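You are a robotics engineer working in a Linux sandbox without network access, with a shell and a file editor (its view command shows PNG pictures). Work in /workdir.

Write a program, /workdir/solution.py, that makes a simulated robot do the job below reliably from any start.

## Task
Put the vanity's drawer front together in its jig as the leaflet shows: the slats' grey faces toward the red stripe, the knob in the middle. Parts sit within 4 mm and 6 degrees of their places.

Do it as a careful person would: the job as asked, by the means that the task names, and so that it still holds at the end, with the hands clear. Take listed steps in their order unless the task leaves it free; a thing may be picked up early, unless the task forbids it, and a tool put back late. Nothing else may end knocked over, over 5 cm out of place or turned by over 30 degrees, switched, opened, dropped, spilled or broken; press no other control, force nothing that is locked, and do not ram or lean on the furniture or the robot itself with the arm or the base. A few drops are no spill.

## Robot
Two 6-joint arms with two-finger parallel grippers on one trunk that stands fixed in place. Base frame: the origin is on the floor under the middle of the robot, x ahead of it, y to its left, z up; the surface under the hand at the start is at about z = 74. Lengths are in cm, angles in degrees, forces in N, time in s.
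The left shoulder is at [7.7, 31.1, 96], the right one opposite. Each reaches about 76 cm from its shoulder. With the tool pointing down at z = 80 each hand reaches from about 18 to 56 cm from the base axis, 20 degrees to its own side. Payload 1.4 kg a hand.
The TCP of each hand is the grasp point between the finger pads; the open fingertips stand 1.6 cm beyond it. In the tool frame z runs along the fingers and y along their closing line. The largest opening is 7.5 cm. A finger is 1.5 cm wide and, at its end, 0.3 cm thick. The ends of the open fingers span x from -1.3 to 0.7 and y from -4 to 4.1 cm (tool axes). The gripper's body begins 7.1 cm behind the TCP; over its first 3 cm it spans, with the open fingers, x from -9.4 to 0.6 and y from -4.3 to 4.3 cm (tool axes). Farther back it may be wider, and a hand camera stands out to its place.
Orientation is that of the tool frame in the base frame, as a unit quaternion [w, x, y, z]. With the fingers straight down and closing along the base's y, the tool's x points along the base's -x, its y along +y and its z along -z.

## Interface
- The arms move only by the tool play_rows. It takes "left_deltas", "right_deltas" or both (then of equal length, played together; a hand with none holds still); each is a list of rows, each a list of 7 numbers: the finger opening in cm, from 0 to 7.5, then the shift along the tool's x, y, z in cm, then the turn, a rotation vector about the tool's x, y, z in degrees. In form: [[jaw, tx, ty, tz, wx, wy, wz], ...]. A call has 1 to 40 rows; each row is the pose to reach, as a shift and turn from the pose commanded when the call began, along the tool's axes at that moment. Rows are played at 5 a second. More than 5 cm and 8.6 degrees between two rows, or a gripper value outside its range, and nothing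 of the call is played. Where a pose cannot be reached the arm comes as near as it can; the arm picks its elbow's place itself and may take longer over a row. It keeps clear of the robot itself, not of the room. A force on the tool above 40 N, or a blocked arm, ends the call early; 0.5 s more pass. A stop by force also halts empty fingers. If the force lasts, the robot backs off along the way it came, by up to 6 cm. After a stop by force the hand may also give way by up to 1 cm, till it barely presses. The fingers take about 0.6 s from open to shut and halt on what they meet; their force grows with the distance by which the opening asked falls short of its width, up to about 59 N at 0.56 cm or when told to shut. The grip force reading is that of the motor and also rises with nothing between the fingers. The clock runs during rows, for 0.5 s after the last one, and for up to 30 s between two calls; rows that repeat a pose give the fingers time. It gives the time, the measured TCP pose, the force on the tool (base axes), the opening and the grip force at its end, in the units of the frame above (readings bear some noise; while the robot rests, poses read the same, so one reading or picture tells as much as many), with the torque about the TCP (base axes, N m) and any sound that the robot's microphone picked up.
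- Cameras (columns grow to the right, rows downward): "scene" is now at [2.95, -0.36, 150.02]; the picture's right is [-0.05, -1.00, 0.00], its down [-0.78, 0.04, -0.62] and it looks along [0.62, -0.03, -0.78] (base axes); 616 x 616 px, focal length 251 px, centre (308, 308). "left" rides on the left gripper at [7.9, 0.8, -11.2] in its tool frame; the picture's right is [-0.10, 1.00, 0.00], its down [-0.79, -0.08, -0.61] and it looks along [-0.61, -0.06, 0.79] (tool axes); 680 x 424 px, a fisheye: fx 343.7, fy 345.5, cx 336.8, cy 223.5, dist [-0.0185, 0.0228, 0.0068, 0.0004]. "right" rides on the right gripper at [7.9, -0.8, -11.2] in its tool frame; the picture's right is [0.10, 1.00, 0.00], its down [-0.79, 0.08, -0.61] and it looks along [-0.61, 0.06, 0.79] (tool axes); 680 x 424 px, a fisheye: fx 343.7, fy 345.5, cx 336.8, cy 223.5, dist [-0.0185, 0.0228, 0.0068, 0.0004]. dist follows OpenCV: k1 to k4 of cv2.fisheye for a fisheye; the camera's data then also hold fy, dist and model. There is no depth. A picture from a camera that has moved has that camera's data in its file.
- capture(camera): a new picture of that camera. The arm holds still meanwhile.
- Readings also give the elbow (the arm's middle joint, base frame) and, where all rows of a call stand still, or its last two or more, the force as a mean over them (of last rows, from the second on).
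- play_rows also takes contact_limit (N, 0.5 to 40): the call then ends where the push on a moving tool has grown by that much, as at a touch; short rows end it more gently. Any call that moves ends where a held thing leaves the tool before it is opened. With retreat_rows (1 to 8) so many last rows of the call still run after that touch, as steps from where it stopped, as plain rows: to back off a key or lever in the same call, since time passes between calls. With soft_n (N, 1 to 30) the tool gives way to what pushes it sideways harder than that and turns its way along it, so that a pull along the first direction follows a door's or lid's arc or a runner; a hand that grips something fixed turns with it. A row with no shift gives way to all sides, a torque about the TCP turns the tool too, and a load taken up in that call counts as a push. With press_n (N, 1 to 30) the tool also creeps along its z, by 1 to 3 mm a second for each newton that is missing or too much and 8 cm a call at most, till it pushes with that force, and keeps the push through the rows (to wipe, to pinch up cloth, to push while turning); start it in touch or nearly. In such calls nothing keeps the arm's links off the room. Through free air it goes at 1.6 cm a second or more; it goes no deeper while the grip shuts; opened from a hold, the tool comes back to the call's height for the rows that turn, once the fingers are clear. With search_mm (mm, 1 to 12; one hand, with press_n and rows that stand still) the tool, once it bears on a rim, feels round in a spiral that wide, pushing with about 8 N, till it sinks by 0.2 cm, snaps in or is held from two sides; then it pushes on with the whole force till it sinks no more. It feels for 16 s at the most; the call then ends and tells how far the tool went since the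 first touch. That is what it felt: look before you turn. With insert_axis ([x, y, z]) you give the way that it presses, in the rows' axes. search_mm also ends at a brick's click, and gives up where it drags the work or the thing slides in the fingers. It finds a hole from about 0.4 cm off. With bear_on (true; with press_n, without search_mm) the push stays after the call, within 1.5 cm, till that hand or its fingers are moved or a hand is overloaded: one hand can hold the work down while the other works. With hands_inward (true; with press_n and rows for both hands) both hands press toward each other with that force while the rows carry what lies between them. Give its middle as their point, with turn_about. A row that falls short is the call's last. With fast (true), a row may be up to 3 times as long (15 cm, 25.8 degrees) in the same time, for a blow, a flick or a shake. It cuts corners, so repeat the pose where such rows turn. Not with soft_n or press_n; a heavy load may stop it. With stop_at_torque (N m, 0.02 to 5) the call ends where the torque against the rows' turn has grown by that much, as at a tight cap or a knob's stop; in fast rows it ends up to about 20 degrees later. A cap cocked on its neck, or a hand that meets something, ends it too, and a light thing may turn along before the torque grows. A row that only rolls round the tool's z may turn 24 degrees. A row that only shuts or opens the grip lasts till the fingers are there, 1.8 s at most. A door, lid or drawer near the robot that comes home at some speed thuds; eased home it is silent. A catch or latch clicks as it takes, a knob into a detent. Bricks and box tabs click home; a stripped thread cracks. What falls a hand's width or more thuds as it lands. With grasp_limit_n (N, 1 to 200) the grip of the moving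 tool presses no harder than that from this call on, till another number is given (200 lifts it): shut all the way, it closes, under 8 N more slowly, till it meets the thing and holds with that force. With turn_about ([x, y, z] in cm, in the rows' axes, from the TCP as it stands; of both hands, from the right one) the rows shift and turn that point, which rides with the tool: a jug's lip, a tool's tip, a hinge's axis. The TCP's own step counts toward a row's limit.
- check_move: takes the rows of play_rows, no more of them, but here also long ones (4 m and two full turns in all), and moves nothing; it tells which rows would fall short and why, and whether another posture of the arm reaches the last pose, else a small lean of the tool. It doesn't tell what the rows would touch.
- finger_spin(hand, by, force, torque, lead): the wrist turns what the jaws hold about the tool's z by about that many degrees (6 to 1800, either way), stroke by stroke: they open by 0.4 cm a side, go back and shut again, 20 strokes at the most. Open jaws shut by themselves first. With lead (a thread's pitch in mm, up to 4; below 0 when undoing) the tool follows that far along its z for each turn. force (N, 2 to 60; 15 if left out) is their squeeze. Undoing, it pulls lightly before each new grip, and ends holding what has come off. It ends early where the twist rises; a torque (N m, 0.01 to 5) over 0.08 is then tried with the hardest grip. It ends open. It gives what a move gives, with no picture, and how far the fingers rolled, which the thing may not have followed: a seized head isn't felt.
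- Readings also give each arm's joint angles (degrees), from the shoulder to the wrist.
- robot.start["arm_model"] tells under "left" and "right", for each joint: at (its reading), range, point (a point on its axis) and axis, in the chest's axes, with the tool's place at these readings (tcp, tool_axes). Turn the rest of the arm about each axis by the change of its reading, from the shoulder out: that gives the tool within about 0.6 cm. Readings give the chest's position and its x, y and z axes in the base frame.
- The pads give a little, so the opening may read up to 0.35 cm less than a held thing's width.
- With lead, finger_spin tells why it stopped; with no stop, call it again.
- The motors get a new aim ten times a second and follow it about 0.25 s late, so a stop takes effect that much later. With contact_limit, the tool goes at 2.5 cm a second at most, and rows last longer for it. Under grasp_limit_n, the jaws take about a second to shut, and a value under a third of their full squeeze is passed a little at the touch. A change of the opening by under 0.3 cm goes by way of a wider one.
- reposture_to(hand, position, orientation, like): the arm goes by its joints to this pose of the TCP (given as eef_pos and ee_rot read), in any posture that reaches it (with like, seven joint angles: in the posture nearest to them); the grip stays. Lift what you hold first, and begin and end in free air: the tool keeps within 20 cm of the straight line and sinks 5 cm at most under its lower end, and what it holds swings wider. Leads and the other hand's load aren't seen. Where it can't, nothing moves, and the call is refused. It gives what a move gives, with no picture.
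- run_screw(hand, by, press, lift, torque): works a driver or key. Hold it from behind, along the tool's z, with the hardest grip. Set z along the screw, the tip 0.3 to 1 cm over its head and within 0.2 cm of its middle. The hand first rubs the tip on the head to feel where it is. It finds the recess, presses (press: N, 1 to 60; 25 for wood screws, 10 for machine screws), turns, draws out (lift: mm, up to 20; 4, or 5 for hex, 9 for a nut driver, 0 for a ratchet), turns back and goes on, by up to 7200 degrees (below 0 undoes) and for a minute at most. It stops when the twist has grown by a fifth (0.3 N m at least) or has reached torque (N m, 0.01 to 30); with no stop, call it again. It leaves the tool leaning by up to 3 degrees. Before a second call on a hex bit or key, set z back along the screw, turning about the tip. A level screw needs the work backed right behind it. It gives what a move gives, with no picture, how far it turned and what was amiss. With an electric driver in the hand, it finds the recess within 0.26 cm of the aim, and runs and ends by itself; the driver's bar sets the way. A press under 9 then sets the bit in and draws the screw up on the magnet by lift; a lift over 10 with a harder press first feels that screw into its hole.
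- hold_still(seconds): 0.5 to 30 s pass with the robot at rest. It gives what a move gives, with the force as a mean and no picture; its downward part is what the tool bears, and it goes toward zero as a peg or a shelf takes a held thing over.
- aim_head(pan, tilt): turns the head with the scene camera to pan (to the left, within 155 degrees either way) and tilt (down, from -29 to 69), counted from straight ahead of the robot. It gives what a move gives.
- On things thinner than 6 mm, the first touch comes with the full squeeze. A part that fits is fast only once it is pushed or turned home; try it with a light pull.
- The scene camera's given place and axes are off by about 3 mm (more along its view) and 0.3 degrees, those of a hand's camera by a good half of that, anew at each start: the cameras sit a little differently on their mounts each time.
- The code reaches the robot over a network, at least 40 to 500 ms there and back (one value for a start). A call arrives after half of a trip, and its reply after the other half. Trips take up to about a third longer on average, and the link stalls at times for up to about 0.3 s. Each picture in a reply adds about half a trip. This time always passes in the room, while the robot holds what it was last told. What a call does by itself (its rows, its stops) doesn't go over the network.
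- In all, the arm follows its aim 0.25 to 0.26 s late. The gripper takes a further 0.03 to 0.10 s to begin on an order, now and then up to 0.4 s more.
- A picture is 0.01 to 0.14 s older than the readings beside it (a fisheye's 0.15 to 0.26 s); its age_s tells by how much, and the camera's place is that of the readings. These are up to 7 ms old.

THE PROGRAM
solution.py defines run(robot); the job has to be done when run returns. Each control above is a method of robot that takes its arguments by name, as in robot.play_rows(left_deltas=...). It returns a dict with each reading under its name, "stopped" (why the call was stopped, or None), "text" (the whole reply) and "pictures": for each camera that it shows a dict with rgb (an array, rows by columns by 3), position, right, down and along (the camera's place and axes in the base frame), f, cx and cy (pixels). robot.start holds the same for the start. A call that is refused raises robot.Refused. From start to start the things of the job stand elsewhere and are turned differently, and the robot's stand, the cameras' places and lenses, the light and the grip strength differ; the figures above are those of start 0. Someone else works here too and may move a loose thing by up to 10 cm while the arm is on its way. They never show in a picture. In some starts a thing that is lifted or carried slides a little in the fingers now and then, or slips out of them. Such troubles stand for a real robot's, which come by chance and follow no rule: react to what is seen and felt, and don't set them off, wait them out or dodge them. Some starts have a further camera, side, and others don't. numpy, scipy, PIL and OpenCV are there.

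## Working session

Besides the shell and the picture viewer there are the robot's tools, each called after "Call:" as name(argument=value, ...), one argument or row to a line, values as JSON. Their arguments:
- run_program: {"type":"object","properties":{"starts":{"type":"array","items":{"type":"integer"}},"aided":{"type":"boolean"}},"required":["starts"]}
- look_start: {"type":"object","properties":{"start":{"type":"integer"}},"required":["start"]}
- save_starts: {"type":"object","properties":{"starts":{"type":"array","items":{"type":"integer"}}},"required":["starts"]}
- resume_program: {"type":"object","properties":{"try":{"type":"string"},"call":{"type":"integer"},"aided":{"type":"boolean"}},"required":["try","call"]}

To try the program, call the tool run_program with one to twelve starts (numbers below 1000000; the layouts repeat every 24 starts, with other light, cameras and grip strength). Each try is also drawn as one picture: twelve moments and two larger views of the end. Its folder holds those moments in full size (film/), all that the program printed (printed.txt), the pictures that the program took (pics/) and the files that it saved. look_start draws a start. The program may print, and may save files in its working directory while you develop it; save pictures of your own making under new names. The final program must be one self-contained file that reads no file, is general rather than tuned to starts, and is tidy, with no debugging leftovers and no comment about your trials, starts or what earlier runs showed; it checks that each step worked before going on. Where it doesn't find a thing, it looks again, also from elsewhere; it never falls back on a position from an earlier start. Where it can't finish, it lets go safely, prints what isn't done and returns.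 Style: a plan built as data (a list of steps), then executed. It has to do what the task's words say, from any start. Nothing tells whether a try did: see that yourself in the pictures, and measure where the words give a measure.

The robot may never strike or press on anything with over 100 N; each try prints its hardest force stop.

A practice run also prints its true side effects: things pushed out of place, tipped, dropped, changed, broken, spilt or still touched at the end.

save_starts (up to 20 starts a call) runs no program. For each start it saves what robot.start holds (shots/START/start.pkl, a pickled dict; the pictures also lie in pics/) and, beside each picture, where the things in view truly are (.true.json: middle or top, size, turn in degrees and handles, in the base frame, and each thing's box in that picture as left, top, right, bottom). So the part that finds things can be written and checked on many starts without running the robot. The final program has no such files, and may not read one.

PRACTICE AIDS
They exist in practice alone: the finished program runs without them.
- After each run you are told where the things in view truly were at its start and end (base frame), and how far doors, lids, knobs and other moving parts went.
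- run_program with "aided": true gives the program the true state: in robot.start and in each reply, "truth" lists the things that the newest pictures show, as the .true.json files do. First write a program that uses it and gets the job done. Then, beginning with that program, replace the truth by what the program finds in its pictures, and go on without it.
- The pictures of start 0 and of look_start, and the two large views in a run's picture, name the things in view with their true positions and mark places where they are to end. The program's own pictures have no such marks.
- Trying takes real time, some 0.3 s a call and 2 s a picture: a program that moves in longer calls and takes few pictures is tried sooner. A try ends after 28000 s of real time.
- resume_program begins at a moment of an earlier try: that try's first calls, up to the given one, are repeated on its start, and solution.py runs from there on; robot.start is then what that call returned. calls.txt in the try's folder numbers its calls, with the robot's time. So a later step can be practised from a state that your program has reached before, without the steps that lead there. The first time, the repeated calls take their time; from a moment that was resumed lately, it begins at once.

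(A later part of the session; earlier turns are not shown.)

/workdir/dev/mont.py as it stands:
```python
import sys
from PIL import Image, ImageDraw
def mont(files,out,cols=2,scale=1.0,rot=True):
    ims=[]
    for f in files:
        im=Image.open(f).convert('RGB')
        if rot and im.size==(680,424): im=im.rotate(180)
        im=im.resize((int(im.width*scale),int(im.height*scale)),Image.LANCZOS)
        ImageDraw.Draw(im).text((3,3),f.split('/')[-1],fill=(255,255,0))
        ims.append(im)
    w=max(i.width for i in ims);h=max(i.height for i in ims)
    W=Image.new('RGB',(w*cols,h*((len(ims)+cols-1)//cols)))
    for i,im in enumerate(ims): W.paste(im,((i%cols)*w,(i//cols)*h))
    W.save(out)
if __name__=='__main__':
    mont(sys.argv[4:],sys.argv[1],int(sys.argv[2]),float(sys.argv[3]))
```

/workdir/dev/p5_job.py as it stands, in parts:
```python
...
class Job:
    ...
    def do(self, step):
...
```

View /workdir/v/a.png

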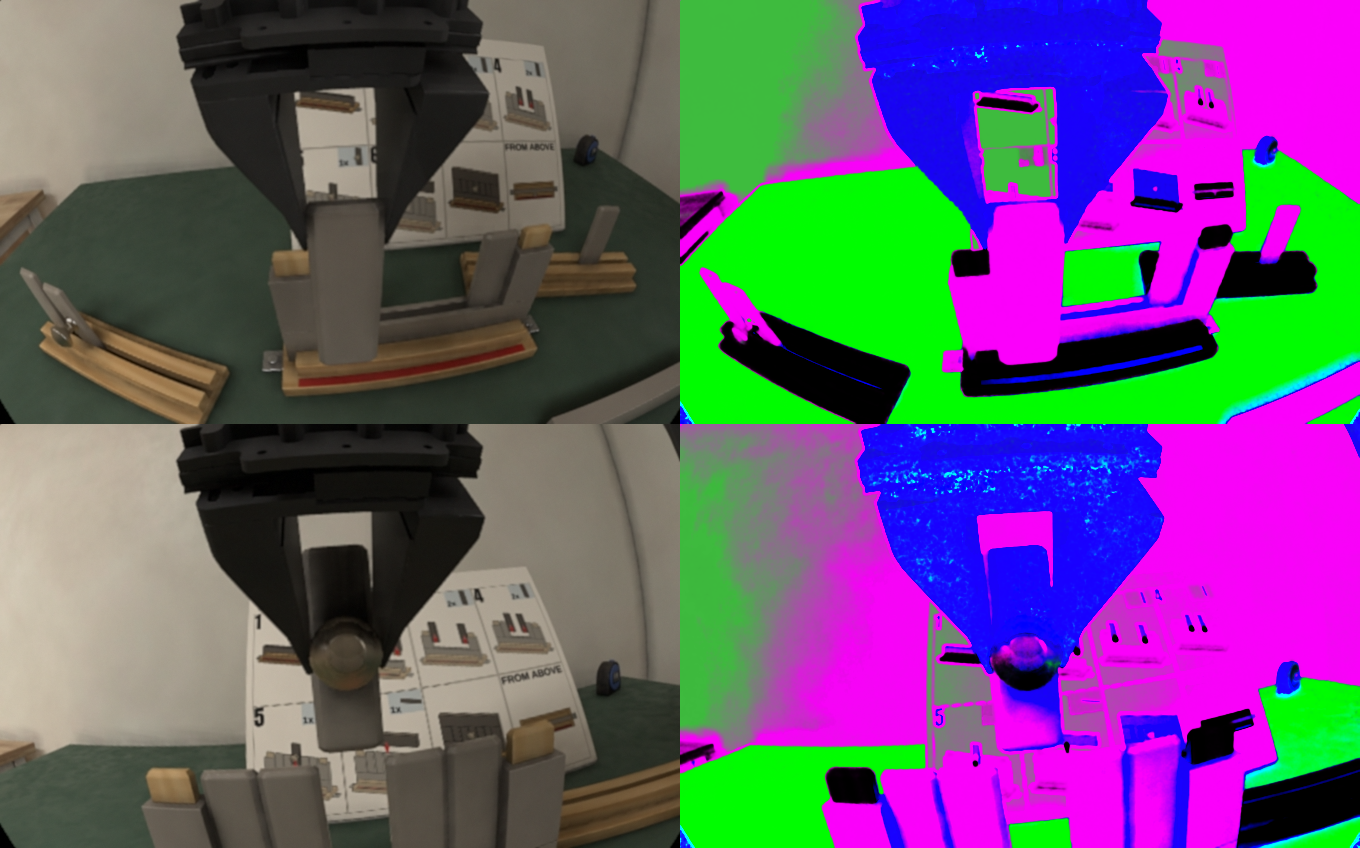

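Call:
run_program(
  starts=[13,34,24,44,47,29,30,31],
  aided=true,
)

```text
start 13: the program ran to its end; ended at 519 s after 212 calls; force stops 0; side effects: none; picture: runs/011_start13/film.png
truly, at the start (base frame, cm): drawer stile middle [49.9, 21.0, 80.1], turned -109.0 degrees; plain slat middle [52.0, 27.1, 80.1], turned -109.0 degrees; plain slat middle [56.2, 39.1, 80.1], turned -109.0 degrees; knob slat middle [52.7, 33.8, 80.0], turned -109.0 degrees; plain slat middle [63.0, -21.2, 80.1], turned -109.0 degrees; plain slat middle [58.3, -34.4, 80.1], turned -109.0 degrees; drawer stile middle [60.6, -27.8, 80.1], turned -109.0 degrees; grooved rail middle [40.8, -39.3, 76.2], turned -123.0 degrees; slotted strip middle [53.0, 29.9, 75.3], turned -109.0 degrees; slotted strip middle [60.0, -29.7, 75.3], turned -109.0 degrees
truly, at the end (base frame, cm): drawer stile middle [48.0, 5.1, 83.0], turned -90.0 degrees; plain slat middle [48.0, 1.5, 82.9], turned -90.0 degrees; plain slat middle [48.0, -1.7, 82.9], turned -90.0 degrees; knob slat middle [46.5, -5.1, 82.9], turned -90.0 degrees; plain slat middle [48.0, -11.5, 82.9], turned -90.0 degrees; plain slat middle [48.0, -8.3, 82.9], turned -90.0 degrees; drawer stile middle [48.0, -15.0, 83.0], turned -90.0 degrees; grooved rail middle [63.1, -5.6, 75.0], turned -113.0 degrees; slotted strip middle [52.9, 30.0, 75.3], turned -109.0 degrees; slotted strip middle [60.0, -29.7, 75.3], turned -110.0 degrees

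start 34: the program ran to its end; ended at 398 s after 171 calls; force stops 0; side effects: none; picture: runs/011_start34/film.png
truly, at the start (base frame, cm): drawer stile middle [51.6, 14.9, 80.1], turned -97.0 degrees; plain slat middle [52.4, 21.4, 80.1], turned -97.0 degrees; plain slat middle [54.0, 34.0, 80.1], turned -97.0 degrees; knob slat middle [51.6, 28.0, 80.0], turned -97.0 degrees; plain slat middle [62.2, -15.8, 80.1], turned -114.0 degrees; plain slat middle [56.5, -28.6, 80.1], turned -114.0 degrees; drawer stile middle [59.4, -22.2, 80.1], turned -114.0 degrees; grooved rail middle [44.1, -28.4, 76.2], turned -79.0 degrees; slotted strip middle [52.8, 24.3, 75.3], turned -97.0 degrees
truly, at the end (base frame, cm): drawer stile middle [48.0, 5.0, 83.0], turned -90.0 degrees; plain slat middle [48.0, 1.5, 82.9], turned -90.0 degrees; plain slat middle [48.0, -1.7, 82.9], turned -90.0 degrees; knob slat middle [46.6, -5.0, 82.9], turned -90.0 degrees; plain slat middle [48.0, -11.5, 82.9], turned -90.0 degrees; plain slat middle [48.0, -8.3, 82.9], turned -90.0 degrees; drawer stile middle [48.0, -15.0, 83.0], turned -90.0 degrees; grooved rail middle [48.0, -5.1, 88.2], turned -90.0 degrees; slotted strip middle [52.7, 24.3, 75.3], turned -97.0 degrees; slotted strip middle [58.6, -24.1, 75.3], turned -114.0 degrees

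start 24: the program ran to its end; ended at 480 s after 201 calls; force stops 0; side effects: df rail is still touched; picture: runs/011_start24/film.png
truly, at the start (base frame, cm): drawer stile middle [44.3, 16.9, 80.1], turned -107.0 degrees; plain slat middle [46.2, 23.2, 80.1], turned -107.0 degrees; plain slat middle [49.9, 35.3, 80.1], turned -107.0 degrees; knob slat middle [46.6, 29.8, 80.0], turned -107.0 degrees; plain slat middle [56.4, -17.4, 80.1], turned -103.0 degrees; plain slat middle [53.3, -31.1, 80.1], turned -103.0 degrees; drawer stile middle [54.9, -24.3, 80.1], turned -103.0 degrees; grooved rail middle [34.4, -25.2, 76.2], turned -91.0 degrees; slotted strip middle [47.1, 26.0, 75.3], turned -107.0 degrees; slotted strip middle [54.4, -26.2, 75.3], turned -103.0 degrees
truly, at the end (base frame, cm): drawer stile middle [48.0, 5.0, 83.0], turned -90.0 degrees; plain slat middle [48.0, 1.4, 82.9], turned -90.0 degrees; plain slat middle [48.0, -1.8, 82.9], turned -90.0 degrees; knob slat middle [46.6, -5.0, 82.9], turned -90.0 degrees; plain slat middle [48.0, -11.4, 82.9], turned -90.0 degrees; plain slat middle [48.0, -8.2, 82.9], turned -90.0 degrees; drawer stile middle [48.0, -15.0, 83.0], turned -90.0 degrees; grooved rail middle [48.5, -8.3, 91.0], turned -90.0 degrees; leaflet middle [73.5, -14.2, 87.3], turned -91.0 degrees; slotted strip middle [54.4, -26.2, 75.3], turned -103.0 degrees; slotted strip middle [46.8, 26.1, 75.3], turned -106.0 degrees
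Not done: the top rail did not go in

start 44: the program ran to its end; ended at 517 s after 202 calls; force stops 0; side effects: none; picture: runs/011_start44/film.png
truly, at the start (base frame, cm): drawer stile middle [42.2, 19.5, 80.1], turned -105.0 degrees; plain slat middle [43.8, 25.8, 80.1], turned -105.0 degrees; plain slat middle [47.0, 38.1, 80.1], turned -105.0 degrees; knob slat middle [43.9, 32.5, 80.0], turned -105.0 degrees; plain slat middle [55.7, -25.4, 80.1], turned -90.0 degrees; plain slat middle [55.6, -39.4, 80.1], turned -90.0 degrees; drawer stile middle [55.7, -32.4, 80.1], turned -90.0 degrees; grooved rail middle [37.1, -35.4, 76.2], turned -64.0 degrees; slotted strip middle [44.5, 28.7, 75.3], turned -105.0 degrees; slotted strip middle [55.7, -34.4, 75.3], turned -90.0 degrees
truly, at the end (base frame, cm): drawer stile middle [48.0, 5.1, 83.0], turned -90.0 degrees; plain slat middle [48.0, 1.5, 82.9], turned -90.0 degrees; plain slat middle [48.0, -1.7, 82.9], turned -90.0 degrees; knob slat middle [46.6, -5.0, 82.9], turned -90.0 degrees; plain slat middle [48.0, -11.4, 82.9], turned -90.0 degrees; plain slat middle [48.0, -8.2, 82.9], turned -90.0 degrees; drawer stile middle [48.0, -14.9, 83.0], turned -90.0 degrees; grooved rail middle [48.0, -4.9, 88.2], turned 90.0 degrees; slotted strip middle [44.5, 28.7, 75.3], turned -105.0 degrees; slotted strip middle [55.7, -34.4, 75.3], turned -90.0 degrees

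start 47: the program ran to its end; ended at 580 s after 204 calls; force stops 0; side effects: df rail is still touched; picture: runs/011_start47/film.png
truly, at the start (base frame, cm): drawer stile middle [53.0, 12.9, 80.1], turned -65.0 degrees; plain slat middle [50.3, 18.8, 80.1], turned -65.0 degrees; plain slat middle [45.0, 30.3, 80.1], turned -65.0 degrees; knob slat middle [46.1, 24.0, 80.0], turned -65.0 degrees; plain slat middle [59.9, -14.4, 80.1], turned -82.0 degrees; plain slat middle [61.9, -28.3, 80.1], turned -82.0 degrees; drawer stile middle [60.9, -21.3, 80.1], turned -82.0 degrees; grooved rail middle [44.7, -38.7, 76.2], turned -61.0 degrees; slotted strip middle [61.1, -23.3, 75.3], turned -82.0 degrees; slotted strip middle [49.0, 21.5, 75.3], turned -65.0 degrees
truly, at the end (base frame, cm): drawer stile middle [48.0, 5.1, 83.0], turned -90.0 degrees; plain slat middle [48.0, 1.5, 82.9], turned -90.0 degrees; plain slat middle [48.0, -1.7, 82.9], turned -90.0 degrees; knob slat middle [46.6, -4.9, 82.9], turned -90.0 degrees; plain slat middle [48.0, -11.3, 82.9], turned -90.0 degrees; plain slat middle [48.0, -8.1, 82.9], turned -90.0 degrees; drawer stile middle [48.0, -15.0, 83.0], turned -90.0 degrees; grooved rail middle [48.3, -8.2, 90.9], turned 90.0 degrees; slotted strip middle [61.1, -23.3, 75.3], turned -82.0 degrees; slotted strip middle [49.0, 21.5, 75.3], turned -65.0 degrees; leaflet middle [81.9, -10.4, 87.3], turned -79.0 degrees
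Not done: the top rail did not go in

start 29: the program ran to its end; ended at 439 s after 176 calls; force stops 0; side effects: df rail is still touched; picture: runs/011_start29/film.png
truly, at the start (base frame, cm): drawer stile middle [37.9, 11.4, 80.1], turned -114.0 degrees; plain slat middle [40.6, 17.3, 80.1], turned -114.0 degrees; plain slat middle [45.7, 28.9, 80.1], turned -114.0 degrees; knob slat middle [41.7, 23.9, 80.0], turned -114.0 degrees; plain slat middle [56.6, -25.6, 80.1], turned -71.0 degrees; plain slat middle [61.2, -38.8, 80.1], turned -71.0 degrees; drawer stile middle [58.9, -32.2, 80.1], turned -71.0 degrees; grooved rail middle [36.5, -35.0, 76.2], turned -122.0 degrees; slotted strip middle [41.8, 20.1, 75.3], turned -114.0 degrees
truly, at the end (base frame, cm): drawer stile middle [47.9, 5.4, 83.3], turned -90.0 degrees; plain slat middle [48.0, 1.3, 82.9], turned -90.0 degrees; plain slat middle [48.0, -2.0, 82.9], turned -90.0 degrees; knob slat middle [31.6, -4.9, 75.8], turned -90.0 degrees; plain slat middle [48.0, -11.3, 82.9], turned -90.0 degrees; plain slat middle [48.0, -8.1, 82.9], turned -90.0 degrees; drawer stile middle [47.9, -15.3, 83.2], turned -90.0 degrees; grooved rail middle [47.4, -6.9, 92.8], turned -90.0 degrees; slotted strip middle [41.7, 20.1, 75.3], turned -114.0 degrees; slotted strip middle [59.6, -34.1, 75.3], turned -71.0 degrees; leaflet middle [82.3, 0.1, 87.3], turned -83.0 degrees
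Not done: the held top rail could not be measured against the jig

start 30: the program ran to its end; ended at 393 s after 178 calls; force stops 0; side effects: df rail is still touched; picture: runs/011_start30/film.png
truly, at the start (base frame, cm): drawer stile middle [48.7, 18.0, 80.1], turned -109.0 degrees; plain slat middle [50.7, 24.2, 80.1], turned -109.0 degrees; plain slat middle [54.8, 36.2, 80.1], turned -109.0 degrees; knob slat middle [51.3, 30.8, 80.0], turned -109.0 degrees; plain slat middle [58.2, -25.5, 80.1], turned -105.0 degrees; plain slat middle [54.5, -39.0, 80.1], turned -105.0 degrees; drawer stile middle [56.4, -32.2, 80.1], turned -105.0 degrees; grooved rail middle [32.0, -26.9, 76.2], turned -91.0 degrees; slotted strip middle [51.7, 27.0, 75.3], turned -109.0 degrees; slotted strip middle [55.8, -34.2, 75.3], turned -105.0 degrees
truly, at the end (base frame, cm): drawer stile middle [48.0, 5.0, 83.0], turned -90.0 degrees; plain slat middle [48.0, 1.5, 82.9], turned -90.0 degrees; plain slat middle [48.0, -1.7, 82.9], turned -90.0 degrees; knob slat middle [46.5, -4.9, 82.9], turned -90.0 degrees; plain slat middle [48.0, -11.5, 82.9], turned -90.0 degrees; plain slat middle [48.0, -8.3, 82.9], turned -90.0 degrees; drawer stile middle [48.0, -15.0, 83.0], turned -91.0 degrees; grooved rail middle [47.9, -7.9, 90.6], turned -90.0 degrees; leaflet middle [79.1, -9.5, 87.3], turned -83.0 degrees; slotted strip middle [55.8, -34.1, 75.3], turned -105.0 degrees; slotted strip middle [51.6, 27.1, 75.3], turned -108.0 degrees
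Not done: the top rail could not be lined up

start 31: the program ran to its end; ended at 114 s after 50 calls; force stops 0; side effects: none; picture: runs/011_start31/film.png
truly, at the start (base frame, cm): drawer stile middle [43.4, 16.0, 80.1], turned -95.0 degrees; plain slat middle [44.0, 22.5, 80.1], turned -95.0 degrees; plain slat middle [45.1, 35.1, 80.1], turned -95.0 degrees; knob slat middle [43.0, 29.1, 80.0], turned -95.0 degrees; plain slat middle [51.4, -26.9, 80.1], turned -83.0 degrees; plain slat middle [53.1, -40.8, 80.1], turned -83.0 degrees; drawer stile middle [52.2, -33.9, 80.1], turned -83.0 degrees; grooved rail middle [37.9, -25.9, 76.2], turned -90.0 degrees; slotted strip middle [44.2, 25.5, 75.3], turned -95.0 degrees; slotted strip middle [52.5, -35.9, 75.3], turned -83.0 degrees
truly, at the end (base frame, cm): drawer stile middle [48.0, 5.0, 83.0], turned -89.0 degrees; plain slat middle [44.0, 22.5, 80.1], turned -95.0 degrees; plain slat middle [45.1, 35.1, 80.1], turned -95.0 degrees; knob slat middle [42.9, 29.1, 80.0], turned -95.0 degrees; plain slat middle [44.2, -30.4, 75.0], turned -46.0 degrees; plain slat middle [53.0, -40.8, 80.1], turned -83.0 degrees; drawer stile middle [48.0, -15.0, 83.0], turned -90.0 degrees; grooved rail middle [37.9, -25.9, 76.2], turned -90.0 degrees; slotted strip middle [52.4, -35.9, 75.3], turned -83.0 degrees; slotted strip middle [44.2, 25.5, 75.3], turned -95.0 degrees; leaflet middle [80.7, -13.5, 87.3], turned -89.0 degrees
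Not done: the right arm was stopped: stopped in row 10 (right hand): the held thing left the tool; the commanded pose is now the measured one
```

```bash
cd /workdir; cat > dev/show.sh <<'E'
#!/bin/bash
# show.sh run step-regex [n]
awk -v pat="== do.*$2" '$0~/^== do/{f=($0~pat)} f' $1/log.txt | sed -e 's/drsti[^|]*|\?//g; s/plsla \[48[^|]*82.9[^|]*|\?//g; s/knsla \[46[^|]*82.9[^|]*|\?//g; s/stile:[0-9.]* //g; s/\( slat:[0-9.]*\)\{2,\}//; s/  */ /g' | grep -v -E '^ truth *$' | uniq | cut -c1-170 | head -${3:-60}
E
chmod +x dev/show.sh; dev/show.sh runs/011_start24 top 34; echo; dev/show.sh runs/011_start13 top 100 | grep -v -E '^ tool' | cut -c1-150 | awk 'NR>7'| head -60
```

```text
== do [('top rail', 'right', 0.0)] 396s
 left go<rise n17 t342.1 at [29.17 42.11 98.9 ] err [ 0.17 0.11 -0.1 ] F[1.3, -0.8, -0.6] w7.49 
== pick_rail [] 399s
 right go<rise n21 t347.2 at [ 34.45 -28.38 89.15] err [ 0.08 -0.02 -0.1 ] F[1.0, 0.3, 0.9] w5.01 
 fit#68 r12 top rail:0.77
 tool [ 0.11 -0.03 0.24 0.06 0.02 -0.01] 
 top rail [-0.49 0. 0. -0. 0. 0.28] at [ 34.36 -21.95 76.25 -0. 0. -1.33]
 right go<rise n16 t351.8 at [ 34.24 -24.97 89.17] err [-0.05 -0.02 -0.08] F[0.3, -0.3, -0.3] w5.01 
 fit#69 r7 top rail:0.71
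 tool [ 0.01 0. 0.01 0. -0. -0. ] 
 top rail [ 0.05 -0.02 0. -0. 0. 0.05] at [ 34.41 -21.97 76.25 -0. 0. -1.28]
 right go<pick_rail n20 t356.7 at [ 34.5 -21.92 77.31] err [0.08 0.05 0.06] F[0.3, 0.4, 0.1] w5.01 
 right grip<close_on n3 t357.9 at [ 34.46 -21.91 77.3 ] err [0.04 0.06 0.05] F[0.4, -0.4, 1.5] w1.96 
 right ease<pick_rail n9 t360.3 at [ 34.15 -21.92 79.07] err [-0.31 -0.01 -0.22] F[1.1, -0.1, -1.4] w1.96 held [-13.99 -16.91 4.03 -0.09 0.6 -1.31] 
 right go<rise n13 t363.6 at [46.96 -6.91 93.8 ] err [-0.19 0.13 -0.03] F[-3.0, -1.2, -2.2] w1.96 held [-1.19 -1.87 18.75 0.03 0.24 -0.09] 
 left go<rise n26 t369.4 at [36.3 1.01 94.03] err [0.14 0.08 0.03] F[0.3, 0.0, -1.1] w7.49 
 truth grrai [46.8, -10.5, 92.7] y0 t1
 fit#70 r12 jig:0.94 top rail:0.61 knob slat:0.30
 tool [ 0.1 -0.02 -0.01 -0.32 0.3 0.3 ] 
 tool [ 0.1 -0.06 0.03 -0.48 0.07 -0.18] 
 top rail [ 0.02 -0.03 -0.07 -0.11 0.1 -0.31] in jig [-1.15 -2. 18.65 -0.38 0.75 -0.54]
 evidence 49.0
 fit#71 r24 jig:0.94 top rail:0.61 knob slat:0.30
 tool [ 0. -0. -0. -0.01 0. 0.01] 
 tool [ 0. -0. 0. -0.01 -0. -0. ] 
 top rail [ 0.02 -0.1 -0.07 -0.12 0.1 -0.31] in jig [-1.15 -2.07 18.65 -0.39 0.76 -0.55]
 evidence 49.5
 kept top rail in jig [-1.15 -2. 18.65 -0.38 0.76 -0.55]
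== enter [1.8999999999999995, (1.3, 0.4, 0)] 429s
 right go<line_up n15 t374.3 at [47.86 -5.07 91.47] err [-0.26 -0.06 -0.43] F[-1.2, -0.8, -1.4] w1.96 held [-0.27 -0.07 16.36 -0.37 0.62 0.08] 
 truth grrai [47.7, -8.5, 90.3] y1 t1
 fit#72 r7 jig:0.97 top rail:0.62 knob slat:0.31
 tool [ 0.04 0.03 0.09 -0.04 -0.01 -0.01] 
 tool [-0.01 -0. 0.01 0.02 -0.02 -0.01] 

 fit#69 r7 top rail:0.74
 top rail [-0.6 -0.05 0. 0. 0. -1.49] at [ 41.7 -37.27 76.25 -0. 0. -33.43]
 right go<rise n15 t371.5 at [ 40.12 -39.76 89.41] err [0.07 0.01 0.16] F[-0.5, 0.7, -1.0] w4.98 
 fit#70 r7 top rail:0.74
 top rail [ 0. -0.08 0. -0. 0. -0.01] at [ 41.66 -37.33 76.25 -0. 0. -33.44]
 right go<pick_rail n20 t376.8 at [ 41.66 -37.35 77.19] err [ 0.01 -0.02 -0.06] F[-1.0, 0.0, 0.4] w4.98 
 right grip<close_on n3 t378.4 at [ 41.59 -37.37 77.17] err [-0.06 -0.03 -0.08] F[-0.1, 0.0, 0.0] w1.94 
 right ease<pick_rail n9 t380.9 at [ 41.31 -37.27 78.8 ] err [-0.28 0.1 -0.37] F[0.4, 0.2, -1.7] w1.94 held [ -6.26 -32.48 3.88 -0.06 0.66 -33.18] 
 right go<rise n16 t384.9 at [46.54 -6.69 93.54] err [-0.14 0.13 -0.16] F[-1.6, -0.4, -1.2] w1.94 held [-1.15 -1.87 18.62 -0.01 0.21 0.07] 
 left go<rise n25 t390.7 at [35.69 1.31 94.08] err [-0.02 0.03 0.08] F[-0.9, 1.1, -0.2] w7.49 
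 truth grrai [47.1, -10.0, 92.9] y0 t1
 fit#71 r12 jig:0.98 top rail:0.55 knob slat:0.05
 top rail [ 0.18 -0.08 -0.08 -0.4 0.2 -0. ] in jig [-0.66 -1.84 18.79 -0.23 0.57 0.08]
 evidence 49.9
 fit#72 r24 jig:0.98 top rail:0.61 knob slat:0.05
 top rail [ 0.18 -0.24 -0.08 -0.45 0.22 0.02] in jig [-0.65 -1.99 18.79 -0.27 0.61 0.1 ]
 evidence 49.3
 kept top rail in jig [-0.65 -1.84 18.8 -0.22 0.59 0.08]
== enter [1.8999999999999995, (1.3, 0.4, 0)] 451s
 right go<line_up n14 t395.7 at [47.26 -4.76 91.18] err [-0.25 -0.02 -0.59] F[1.4, 0.3, -0.4] w1.94 held [-0.26 -0.03 16.18 -0.45 0.76 0.2 ] 
 truth grrai [47.5, -8.1, 90.2] y0 t1
 fit#73 r7 jig:0.98 top rail:0.57 knob slat:0.00
 top rail [-0.04 0.01 -0.12 -0. -0.08 -0. ] in jig [-0.31 -0.01 16.12 -0.53 0.75 0.27]
 evidence 43.6
 fit#74 r24 jig:0.98 top rail:0.62 knob slat:0.00
 top rail [-0.04 0.2 -0.15 -0.06 -0.11 0. ] in jig [-0.31 0.19 16.12 -0.62 0.74 0.29]
 evidence 44.4
 kept top rail in jig [-0.31 -0. 16.16 -0.56 0.77 0.29]
 right go<line_up n13 t400.3 at [47.4 -4.79 91.55] err [-0.15 -0.05 -0.35] F[-0.5, -0.2, -1.1] w1.94 held [-0.15 -0.05 16.43 -0.3 0.43 0.03] 
 truth grrai [47.7, -8.2, 90.5] y0 t1
 fit#75 r7 jig:0.98 top rail:0.53 knob slat:0.00
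 top rail [-0.01 0.01 -0.03 -0.18 0.01 0.11] in jig [-0.14 -0.06 16.38 -0.52 0.42 0.11]
 evidence 39.5
 fit#76 r24 jig:0.98 top rail:0.57 knob slat:0.00
 top rail [-0. -0.39 -0.02 -0.13 0.06 0.07] in jig [-0.13 -0.47 16.38 -0.49 0.47 0.06]
 evidence 44.0
 kept top rail in jig [-0.13 -0.47 16.38 -0.49 0.47 0.06]
 right go<line_up n13 t404.9 at [47.54 -4.44 91.84] err [-0. -0.08 -0.07] F[0.4, -0.6, -1.9] w1.94 held [-0.01 -0.09 16.71 -0.12 0.15 -0.02] 
 truth grrai [47.8, -7.8, 90.8] y0 t0
 fit#77 r7 jig:0.98 top rail:0.66 knob slat:0.03
 top rail [ 0.02 -0.01 0.05 0.08 0.01 -0.03] in jig [ 0.01 -0.1 16.76 -0.04 0.22 -0.08]
 evidence 52.5
 fit#78 r24 jig:0.98 top rail:0.67 knob slat:0.03
 top rail [ 0.01 -0.88 0.05 0.02 -0.02 0.02] in jig [ 0.01 -0.97 16.77 -0.1 0.22 -0.05]
 evidence 53.7
 kept top rail in jig [ 0.02 -0.1 16.77 -0.04 0.25 -0.09]
 right ease<enter n15 t410.0 at [47.68 -4.33 91.1 ] err [0.14 0.01 1.04] F[-1.1, 0.1, 2.9] w1.94 held [ 0.16 0.02 16.02 0.39 -1.02 -0.4 ] 
 right ease<enter n19 t414.5 at [48.01 -4.12 91.13] err [0.48 0.22 1.37] F[1.2, -1.3, 3.7] w1.94 held [ 0.51 0.25 16.05 1.28 -1.76 0.33] 
 right ease<enter n10 t417.2 at [47.61 -4.41 91.74] err [ 0.08 -0.07 -0.12] F[-0.2, 0.3, -0.9] w1.94 held [ 0.07 -0.08 16.66 -0.22 0.25 -0.17] 
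 right go<line_up n13 t420.5 at [47.56 -4.43 91.74] err [ 0.03 -0.09 -0.12] F[-0.9, 0.1, -1.4] w1.94 held [ 0.03 -0.1 16.66 -0.19 0.05 0.03] 
 truth grrai [47.8, -7.8, 90.8] y0 t2
 fit#79 r7 jig:0.98 top rail:0.58 knob slat:0.23
 top rail [-0. -0. -0.02 -0.94 -0. 0.09] in jig [ 0.03 -0.08 16.64 -1.19 0.1 0.16]
 evidence 45.6
 fit#80 r24 jig:0.98 top rail:0.58 knob slat:0.23
 top rail [-0. -0.21 -0.01 -1.03 0.02 0.14] in jig [ 0.03 -0.28 16.65 -1.27 0.13 0.22]
 evidence 46.2
 kept top rail in jig [ 0.03 -0.07 16.64 -1.19 0.1 0.17]
 right ease<enter n17 t425.9 at [47.66 -4.33 91.11] err [0.12 0.02 1.03] F[1.0, -0.5, 4.0] w1.94 held [ 0.14 0.03 16.01 0.23 -1.08 -0.16] 
 right ease<enter n19 t430.4 at [47.89 -4.06 91.14] err [0.36 0.3 1.35] F[2.6, 0.9, 1.8] w1.94 held [ 0.4 0.32 16.03 1.05 -1.73 0.34] 
```

```bash
cd /workdir; python3 dev/mont.py v/a.png 2 0.8 runs/011_start24/fit_068a.jpg runs/011_start24/fit_070b.jpg runs/011_start13/fit_069a.jpg runs/011_start34/$(ls runs/011_start34 | grep fit_ | grep -A0 "$(grep -m1 -E 'fit#[0-9]+ r[0-9]+ top rail' <(awk '/== pick_rail/{f=1} f' runs/011_start34/log.txt) | sed 's/.*fit#\([0-9]*\).*/\1/')a")
```

```text
(no output)
```

View /workdir/v/a.png

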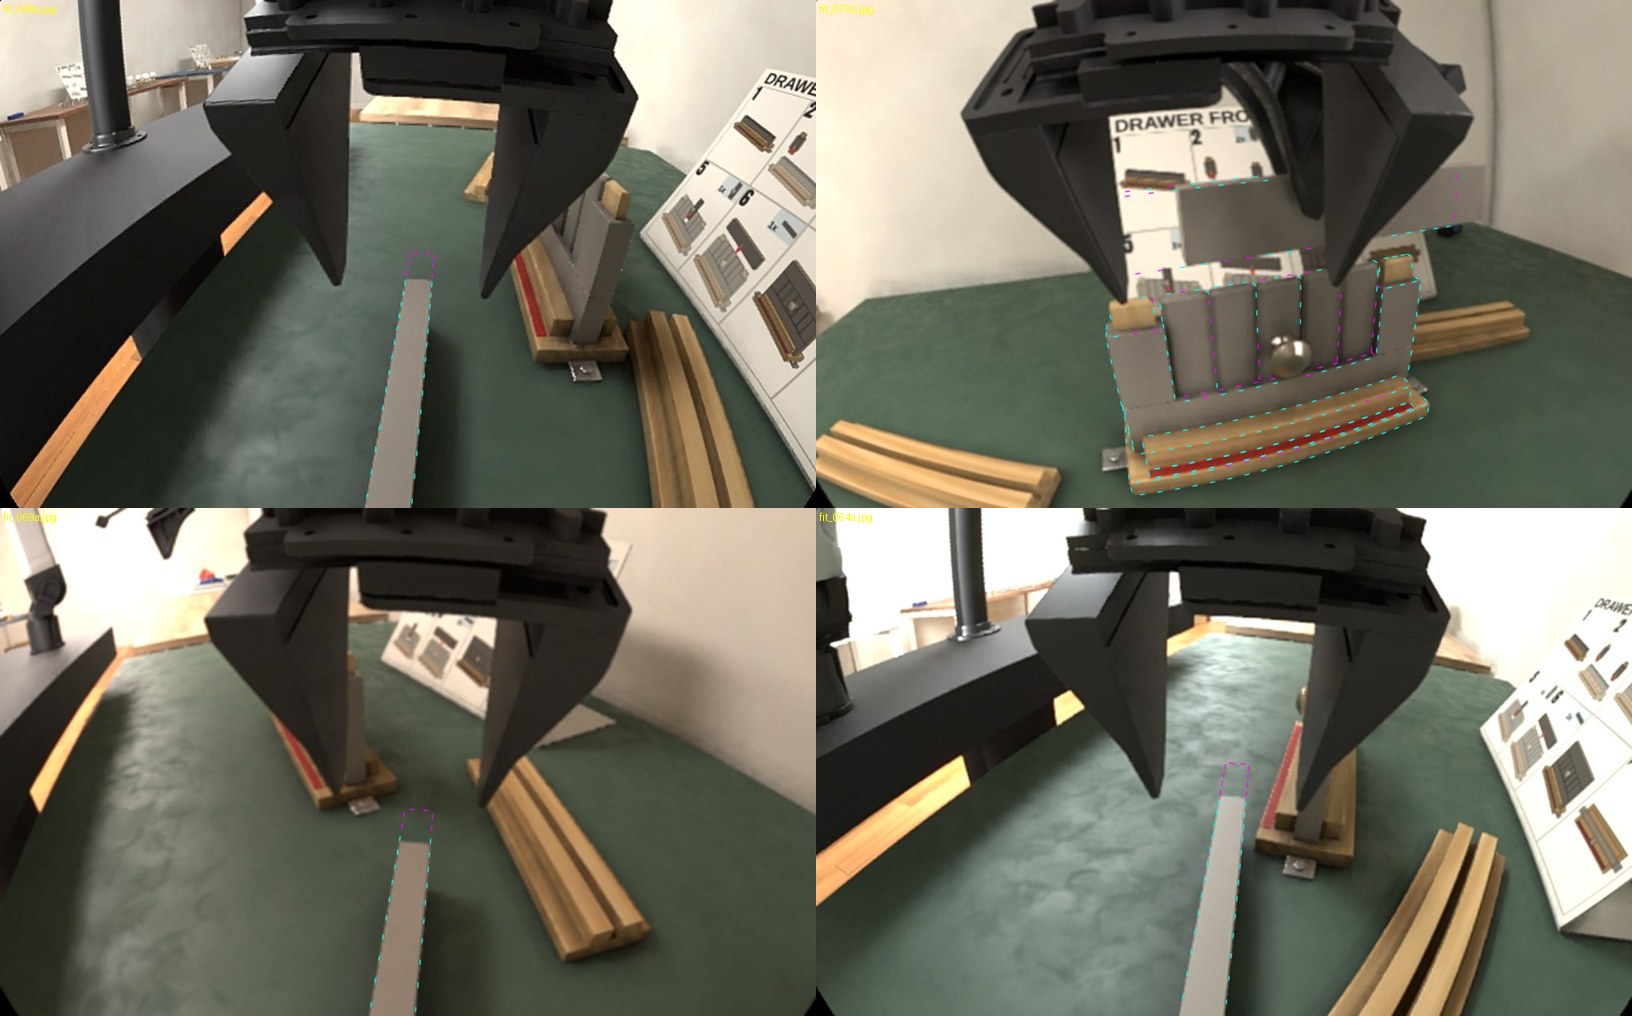

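```bash
cd /workdir; dev/show.sh runs/011_start31 'slat., .right., -6.5' 40 | tail -9; echo; dev/show.sh runs/011_start29 knob 100 | grep -v -E '^ tool' | cut -c1-150 | awk 'NR>12'| head -70
```

```text
 tool [ 0.05 -0.01 0.04 -0.19 -0.28 0.11] 
 strip [ 0.16 0.06 0. -0. 0. -0.32] at [ 52.19 -36.33 74. -0. 0. 6.76]
 slat [0. 0.01 0.01 0.11 0.57 0. ] at [ 51.14 -27.41 80.12 -0.15 0.96 6.73]
 right go<pick n18 t106.6 at [ 51.27 -27.37 84.27] err [0.06 0.02 0.05] F[-0.2, -0.6, -0.6] w5.41 
 right grip<close_on n3 t108.1 at [ 51.27 -27.37 84.27] err [0.06 0.02 0.05] F[0.6, -0.5, 0.6] w3.08 
 right ease<pick n11 t111.0 at [ 51.17 -27.39 87.05] err [-0.1 -0.02 -0.22] F[0.9, -0.2, -1.8] w3.08 held [ 3.01 -22.12 8.9 -0.13 1.19 6.6 ] 
 right go<rise n12 t113.6 at [ 43.46 -15.92 98.27] err [ 2.96 -4.12 2.27] F[-1.0, -0.1, -0.8] w0.0 held [ -4.88 -10.58 20.12 0.57 3.84 2.13] stopped in row 10 (right hand
 TEXT ["right joints allow a turn about the tool's z of: [100.0, -140.0]", 'heard: thud', 'stopped in row 10 (right hand): the held thing left the tool; the commanded pos
!! TROUBLE in do the right arm was stopped: stopped in row 10 (right hand): the held thing left the tool; the commanded pose is now the measured one

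 strip [-0.29 0.49 0. 0. 0. -0.01] at [ 41.3 21.61 74. 0. 0. -24.47]
 knob slat [-0. -0.09 0. 0.29 0.04 -0.01] at [ 42.65 24.63 80.08 0.07 -2.49 -24.5 ]
 left go<pick n19 t347.9 at [40.28 25.77 80.03] err [-0.05 0.08 -0.05] F[-0.6, -0.1, -0.5] w5.17 
 left grip<close_on n3 t349.6 at [40.27 25.76 79.98] err [-0.06 0.07 -0.1 ] F[-0.6, 0.1, 1.5] w2.6 
 left ease<pick n10 t352.5 at [40.09 25.87 82.8 ] err [-0.18 0.11 -0.18] F[-0.4, -0.6, -1.8] w2.6 held [ -5.4 29.53 8.89 -0.1 -2.08 -24.42] 
 left go<rise n26 t358.7 at [42.73 -4.65 94.37] err [-0.14 0.09 -0.07] F[0.1, 1.1, -1.0] w2.59 held [-2.64 0.08 20.34 0.25 0.36 -0.09] 
 right go<rise n24 t364.4 at [ 37.13 -20.75 99.09] err [0.04 0.01 0.09] F[1.1, 0.4, -0.3] w7.51 
 truth knsla [43.0, -4.5, 95.3] y0 t2 | 
 fit#66 r12 jig:0.94 knob slat:0.56
 knob slat [-0.32 0.02 0.04 -0.4 -0.34 -0.02] in jig [-3.48 0.59 20.33 -2.01 -1.89 -0.45]
 evidence 29.5
 fit#67 r24 jig:0.94 knob slat:0.88
 knob slat [-0.48 -0.01 -0.98 0.21 0.21 -0.01] in jig [-3.57 0.52 19.3 -1.4 -1.33 -0.43]
 evidence 44.1
 kept knob slat in jig [-3.57 0.52 19.3 -1.4 -1.33 -0.43]
== enter [9.8, (0, 1, 0)] 387s
 left go<line_up n15 t369.9 at [45.81 -4.59 94.45] err [-0.04 0.12 0.05] F[-1.2, 1.3, 0.1] w2.57 held [-0.04 0.11 19.48 0.01 0.01 -0.04] 
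 truth knsla [46.3, -5.1, 95.6] y0 t0 | 
 fit#68 r7 jig:0.94 knob slat:0.69
 knob slat [-0.07 0.02 -0.02 -0.02 -0.02 -0. ] in jig [-0.27 0.02 19.47 -0.15 0.18 -0.2 ]
 evidence 43.2
 fit#69 r24 jig:0.95 knob slat:0.71
 knob slat [-0.12 0. -0.03 0.34 -0.55 0. ] in jig [-0.32 -0. 19.45 0.22 -0.32 -0.21]
 evidence 43.6
 kept knob slat in jig [-0.27 0.01 19.46 -0.14 0.22 -0.22]
 left go<line_up n13 t375.1 at [45.92 -4.75 94.28] err [-0.01 -0.03 -0.14] F[-0.2, 0.4, -0.2] w2.56 held [-0.01 -0.02 19.29 0.23 -0.03 0.07] 
 truth knsla [46.6, -5.0, 95.4] y1 t0 | 
 fit#70 r7 jig:0.94 knob slat:0.69
 knob slat [ 0. -0. 0. -0.28 -0.16 0. ] in jig [ 0.01 0.03 19.31 0. -0.21 0.08]
 evidence 42.2
 fit#71 r24 jig:0.94 knob slat:0.69
 knob slat [ 0.01 0.01 0. -0.5 -0.37 0.03] in jig [ 0.02 0.04 19.32 -0.22 -0.42 0.09]
 evidence 42.5
 kept knob slat in jig [ 0.02 0.03 19.32 0.01 -0.21 0.07]
 left ease<enter n15 t380.6 at [45.86 -4.71 92.5 ] err [-0.06 0.01 -0.12] F[0.0, 0.0, 0.0] w2.56 held [-0.06 0.02 17.5 0.16 0.21 0.03] 
== enter [1.8999999999999995, (1, 0, 0)] 408s
 left ease<line_up n18 t385.2 at [45.98 -4.54 86.38] err [ 0.06 0.19 -0.14] F[0.7, 0.8, -1.0] w2.56 held [ 0.06 0.21 11.39 0.37 -0.05 0.37] 
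 truth knsla [47.2, -5.2, 87.4] y1 t1 | 
 fit#72 r7 jig:0.05
 left ease<line_up n6 t388.0 at [45.94 -4.53 86.29] err [ 0.01 0.19 -0.24] F[-0.3, -0.4, -0.3] w2.56 held [ 0.01 0.21 11.28 0.46 0.22 0.17] 
 truth knsla [47.1, -5.2, 87.3] y1 t1 | 
 fit#73 r7 jig:0.04
 left ease<line_up n6 t390.7 at [45.95 -4.5 86.31] err [ 0.03 0.23 -0.22] F[-0.2, 0.7, -1.0] w2.54 held [ 0.03 0.25 11.3 0.56 0.22 0.22] 
 truth knsla [47.1, -5.2, 87.3] y1 t1 | 
 fit#74 r12 jig:0.04
 left ease<line_up n6 t393.6 at [45.86 -4.55 86.36] err [-0.06 0.17 -0.17] F[1.1, 1.2, 0.1] w2.54 held [-0.07 0.18 11.35 0.4 0.37 0.03] 
 truth knsla [47.1, -5.2, 87.4] y1 t1 | 
 fit#75 r12 jig:0.05
 left ease<enter n15 t398.2 at [45.88 -4.5 84.49] err [-0.04 0.23 -0.23] F[-2.0, 2.8, -0.8] w2.54 held [-0.04 0.25 9.49 0.67 0.21 0.27] 
 left ease<seat n12 t401.4 at [46.09 -4.41 83.9 ] err [0.16 0.31 0.48] F[-0.1, 0.0, 2.0] w2.54 held [ 0.17 0.34 8.92 0.54 -0.41 0.56] 
== release [('knob slat', 'left', 0.0), 1.5] 440s
 left grip<release n3 t403.1 at [46.2 -4.08 84.07] err [0.27 0.65 0.64] F[-2.9, 1.5, 5.4] w4.26 
 left ease<put_knob_slat n10 t406.0 at [43.54 -4.31 86.15] err [ 0.14 -0.1 -0.03] F[0.0, 0.1, -0.1] w4.46 
== check [0.0] 444s
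 left go<rise n8 t407.6 at [43.5 -4.27 86.14] err [ 4.49 0.48 -7.86] F[0.5, -0.6, -0.4] w7.47 
 TEXT ['left hand out of reach, approached as far as the arm can: row 1 (row 1: the arm would meet the other arm; short by 2.6 cm and 0.0 degrees)', "
 truth knsla [31.6, -4.9, 75.8] y0 t90 | 
 fit#76 r12 jig:0.00 knob slat:0.58
 knob slat [ 0. 0.35 -0.03 -1.1 0.03 -0. ] in jig [ 0. 0.35 8.9 -1.1 0.03 -0. ]
```

View /workdir/runs/011_start31/film.png

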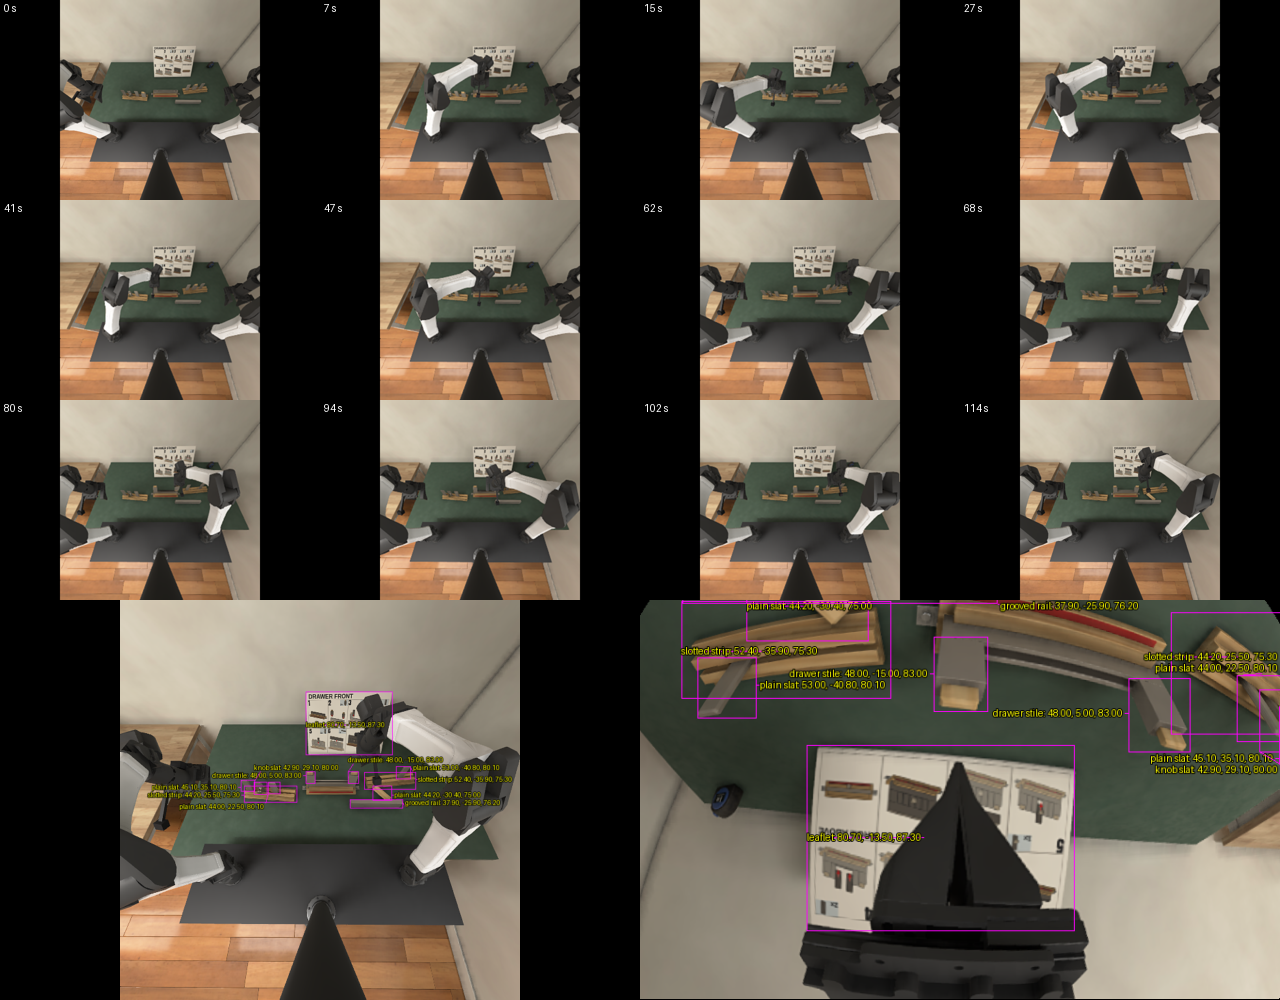

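```bash
cd /workdir; r=runs/011_start29; dev/show.sh $r knob 100 | head -14; grep -A3 -E 'fit#(66|67|68) ' $r/log.txt | grep tool; python3 dev/mont.py v/a.png 2 0.8 $r/fit_065a.jpg $r/fit_067a.jpg $r/fit_067b.jpg $r/fit_072a.jpg
```

```text
== do [('knob slat', 'left', 0.0)] 353s
 right go<rise n13 t335.0 at [ 29.04 -42.1 99.14] err [ 0.04 -0.1 0.14] F[-0.8, 0.3, -0.9] w7.51 
== pick ['knob slat'] 356s
 left go<rise n8 t337.5 at [34.7 24.48 91.25] err [-0.01 -0.15 0.25] F[-1.0, 0.0, 0.5] w7.47 
 fit#63 r12 strip:0.93
 tool [ 0.44 0.06 0.79 0.31 0.52 -0.1 ] 
 strip [-0.6 -0.64 0. 0. 0. 4.03] at [ 41.38 21.04 74. 0. 0. -24.5 ]
 rough 0.343 3.3
 fit#64 r7 strip:0.98 knob slat:0.93
 tool [-0. 0. -0. 0.02 0.03 -0.01] 
 strip [-0.01 -0.01 -0. 0. -0. 0.04] at [ 41.36 21.04 74. 0. 0. -24.46]
 knob slat [-0.02 0.1 -0.02 0.3 -2.44 -0.02] at [ 42.75 24.14 80.08 -0.22 -2.47 -24.48]
 left go<pick n17 t342.7 at [36.87 26.68 88.23] err [-0.04 -0.08 -0.09] F[-0.3, 0.7, 0.5] w5.17 
 fit#65 r12 strip:0.98 knob slat:0.92
      tool [ 0.42  0.49 -0.31  1.42 -1.9  -1.25] 
      tool [ 0.01  0.47  0.26 -0.16 -0.03  0.12] 
      tool [-0.01 -0.    0.03 -0.01  0.01 -0.01] 
      tool [ 0.01  0.03 -0.01  0.06 -0.02 -0.04] 
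      tool [ 0.08 -0.11 -0.13  0.21  0.19 -0.02] 
      tool [ 0.01  0.02  0.01  0.05 -0.03 -0.02] 
```

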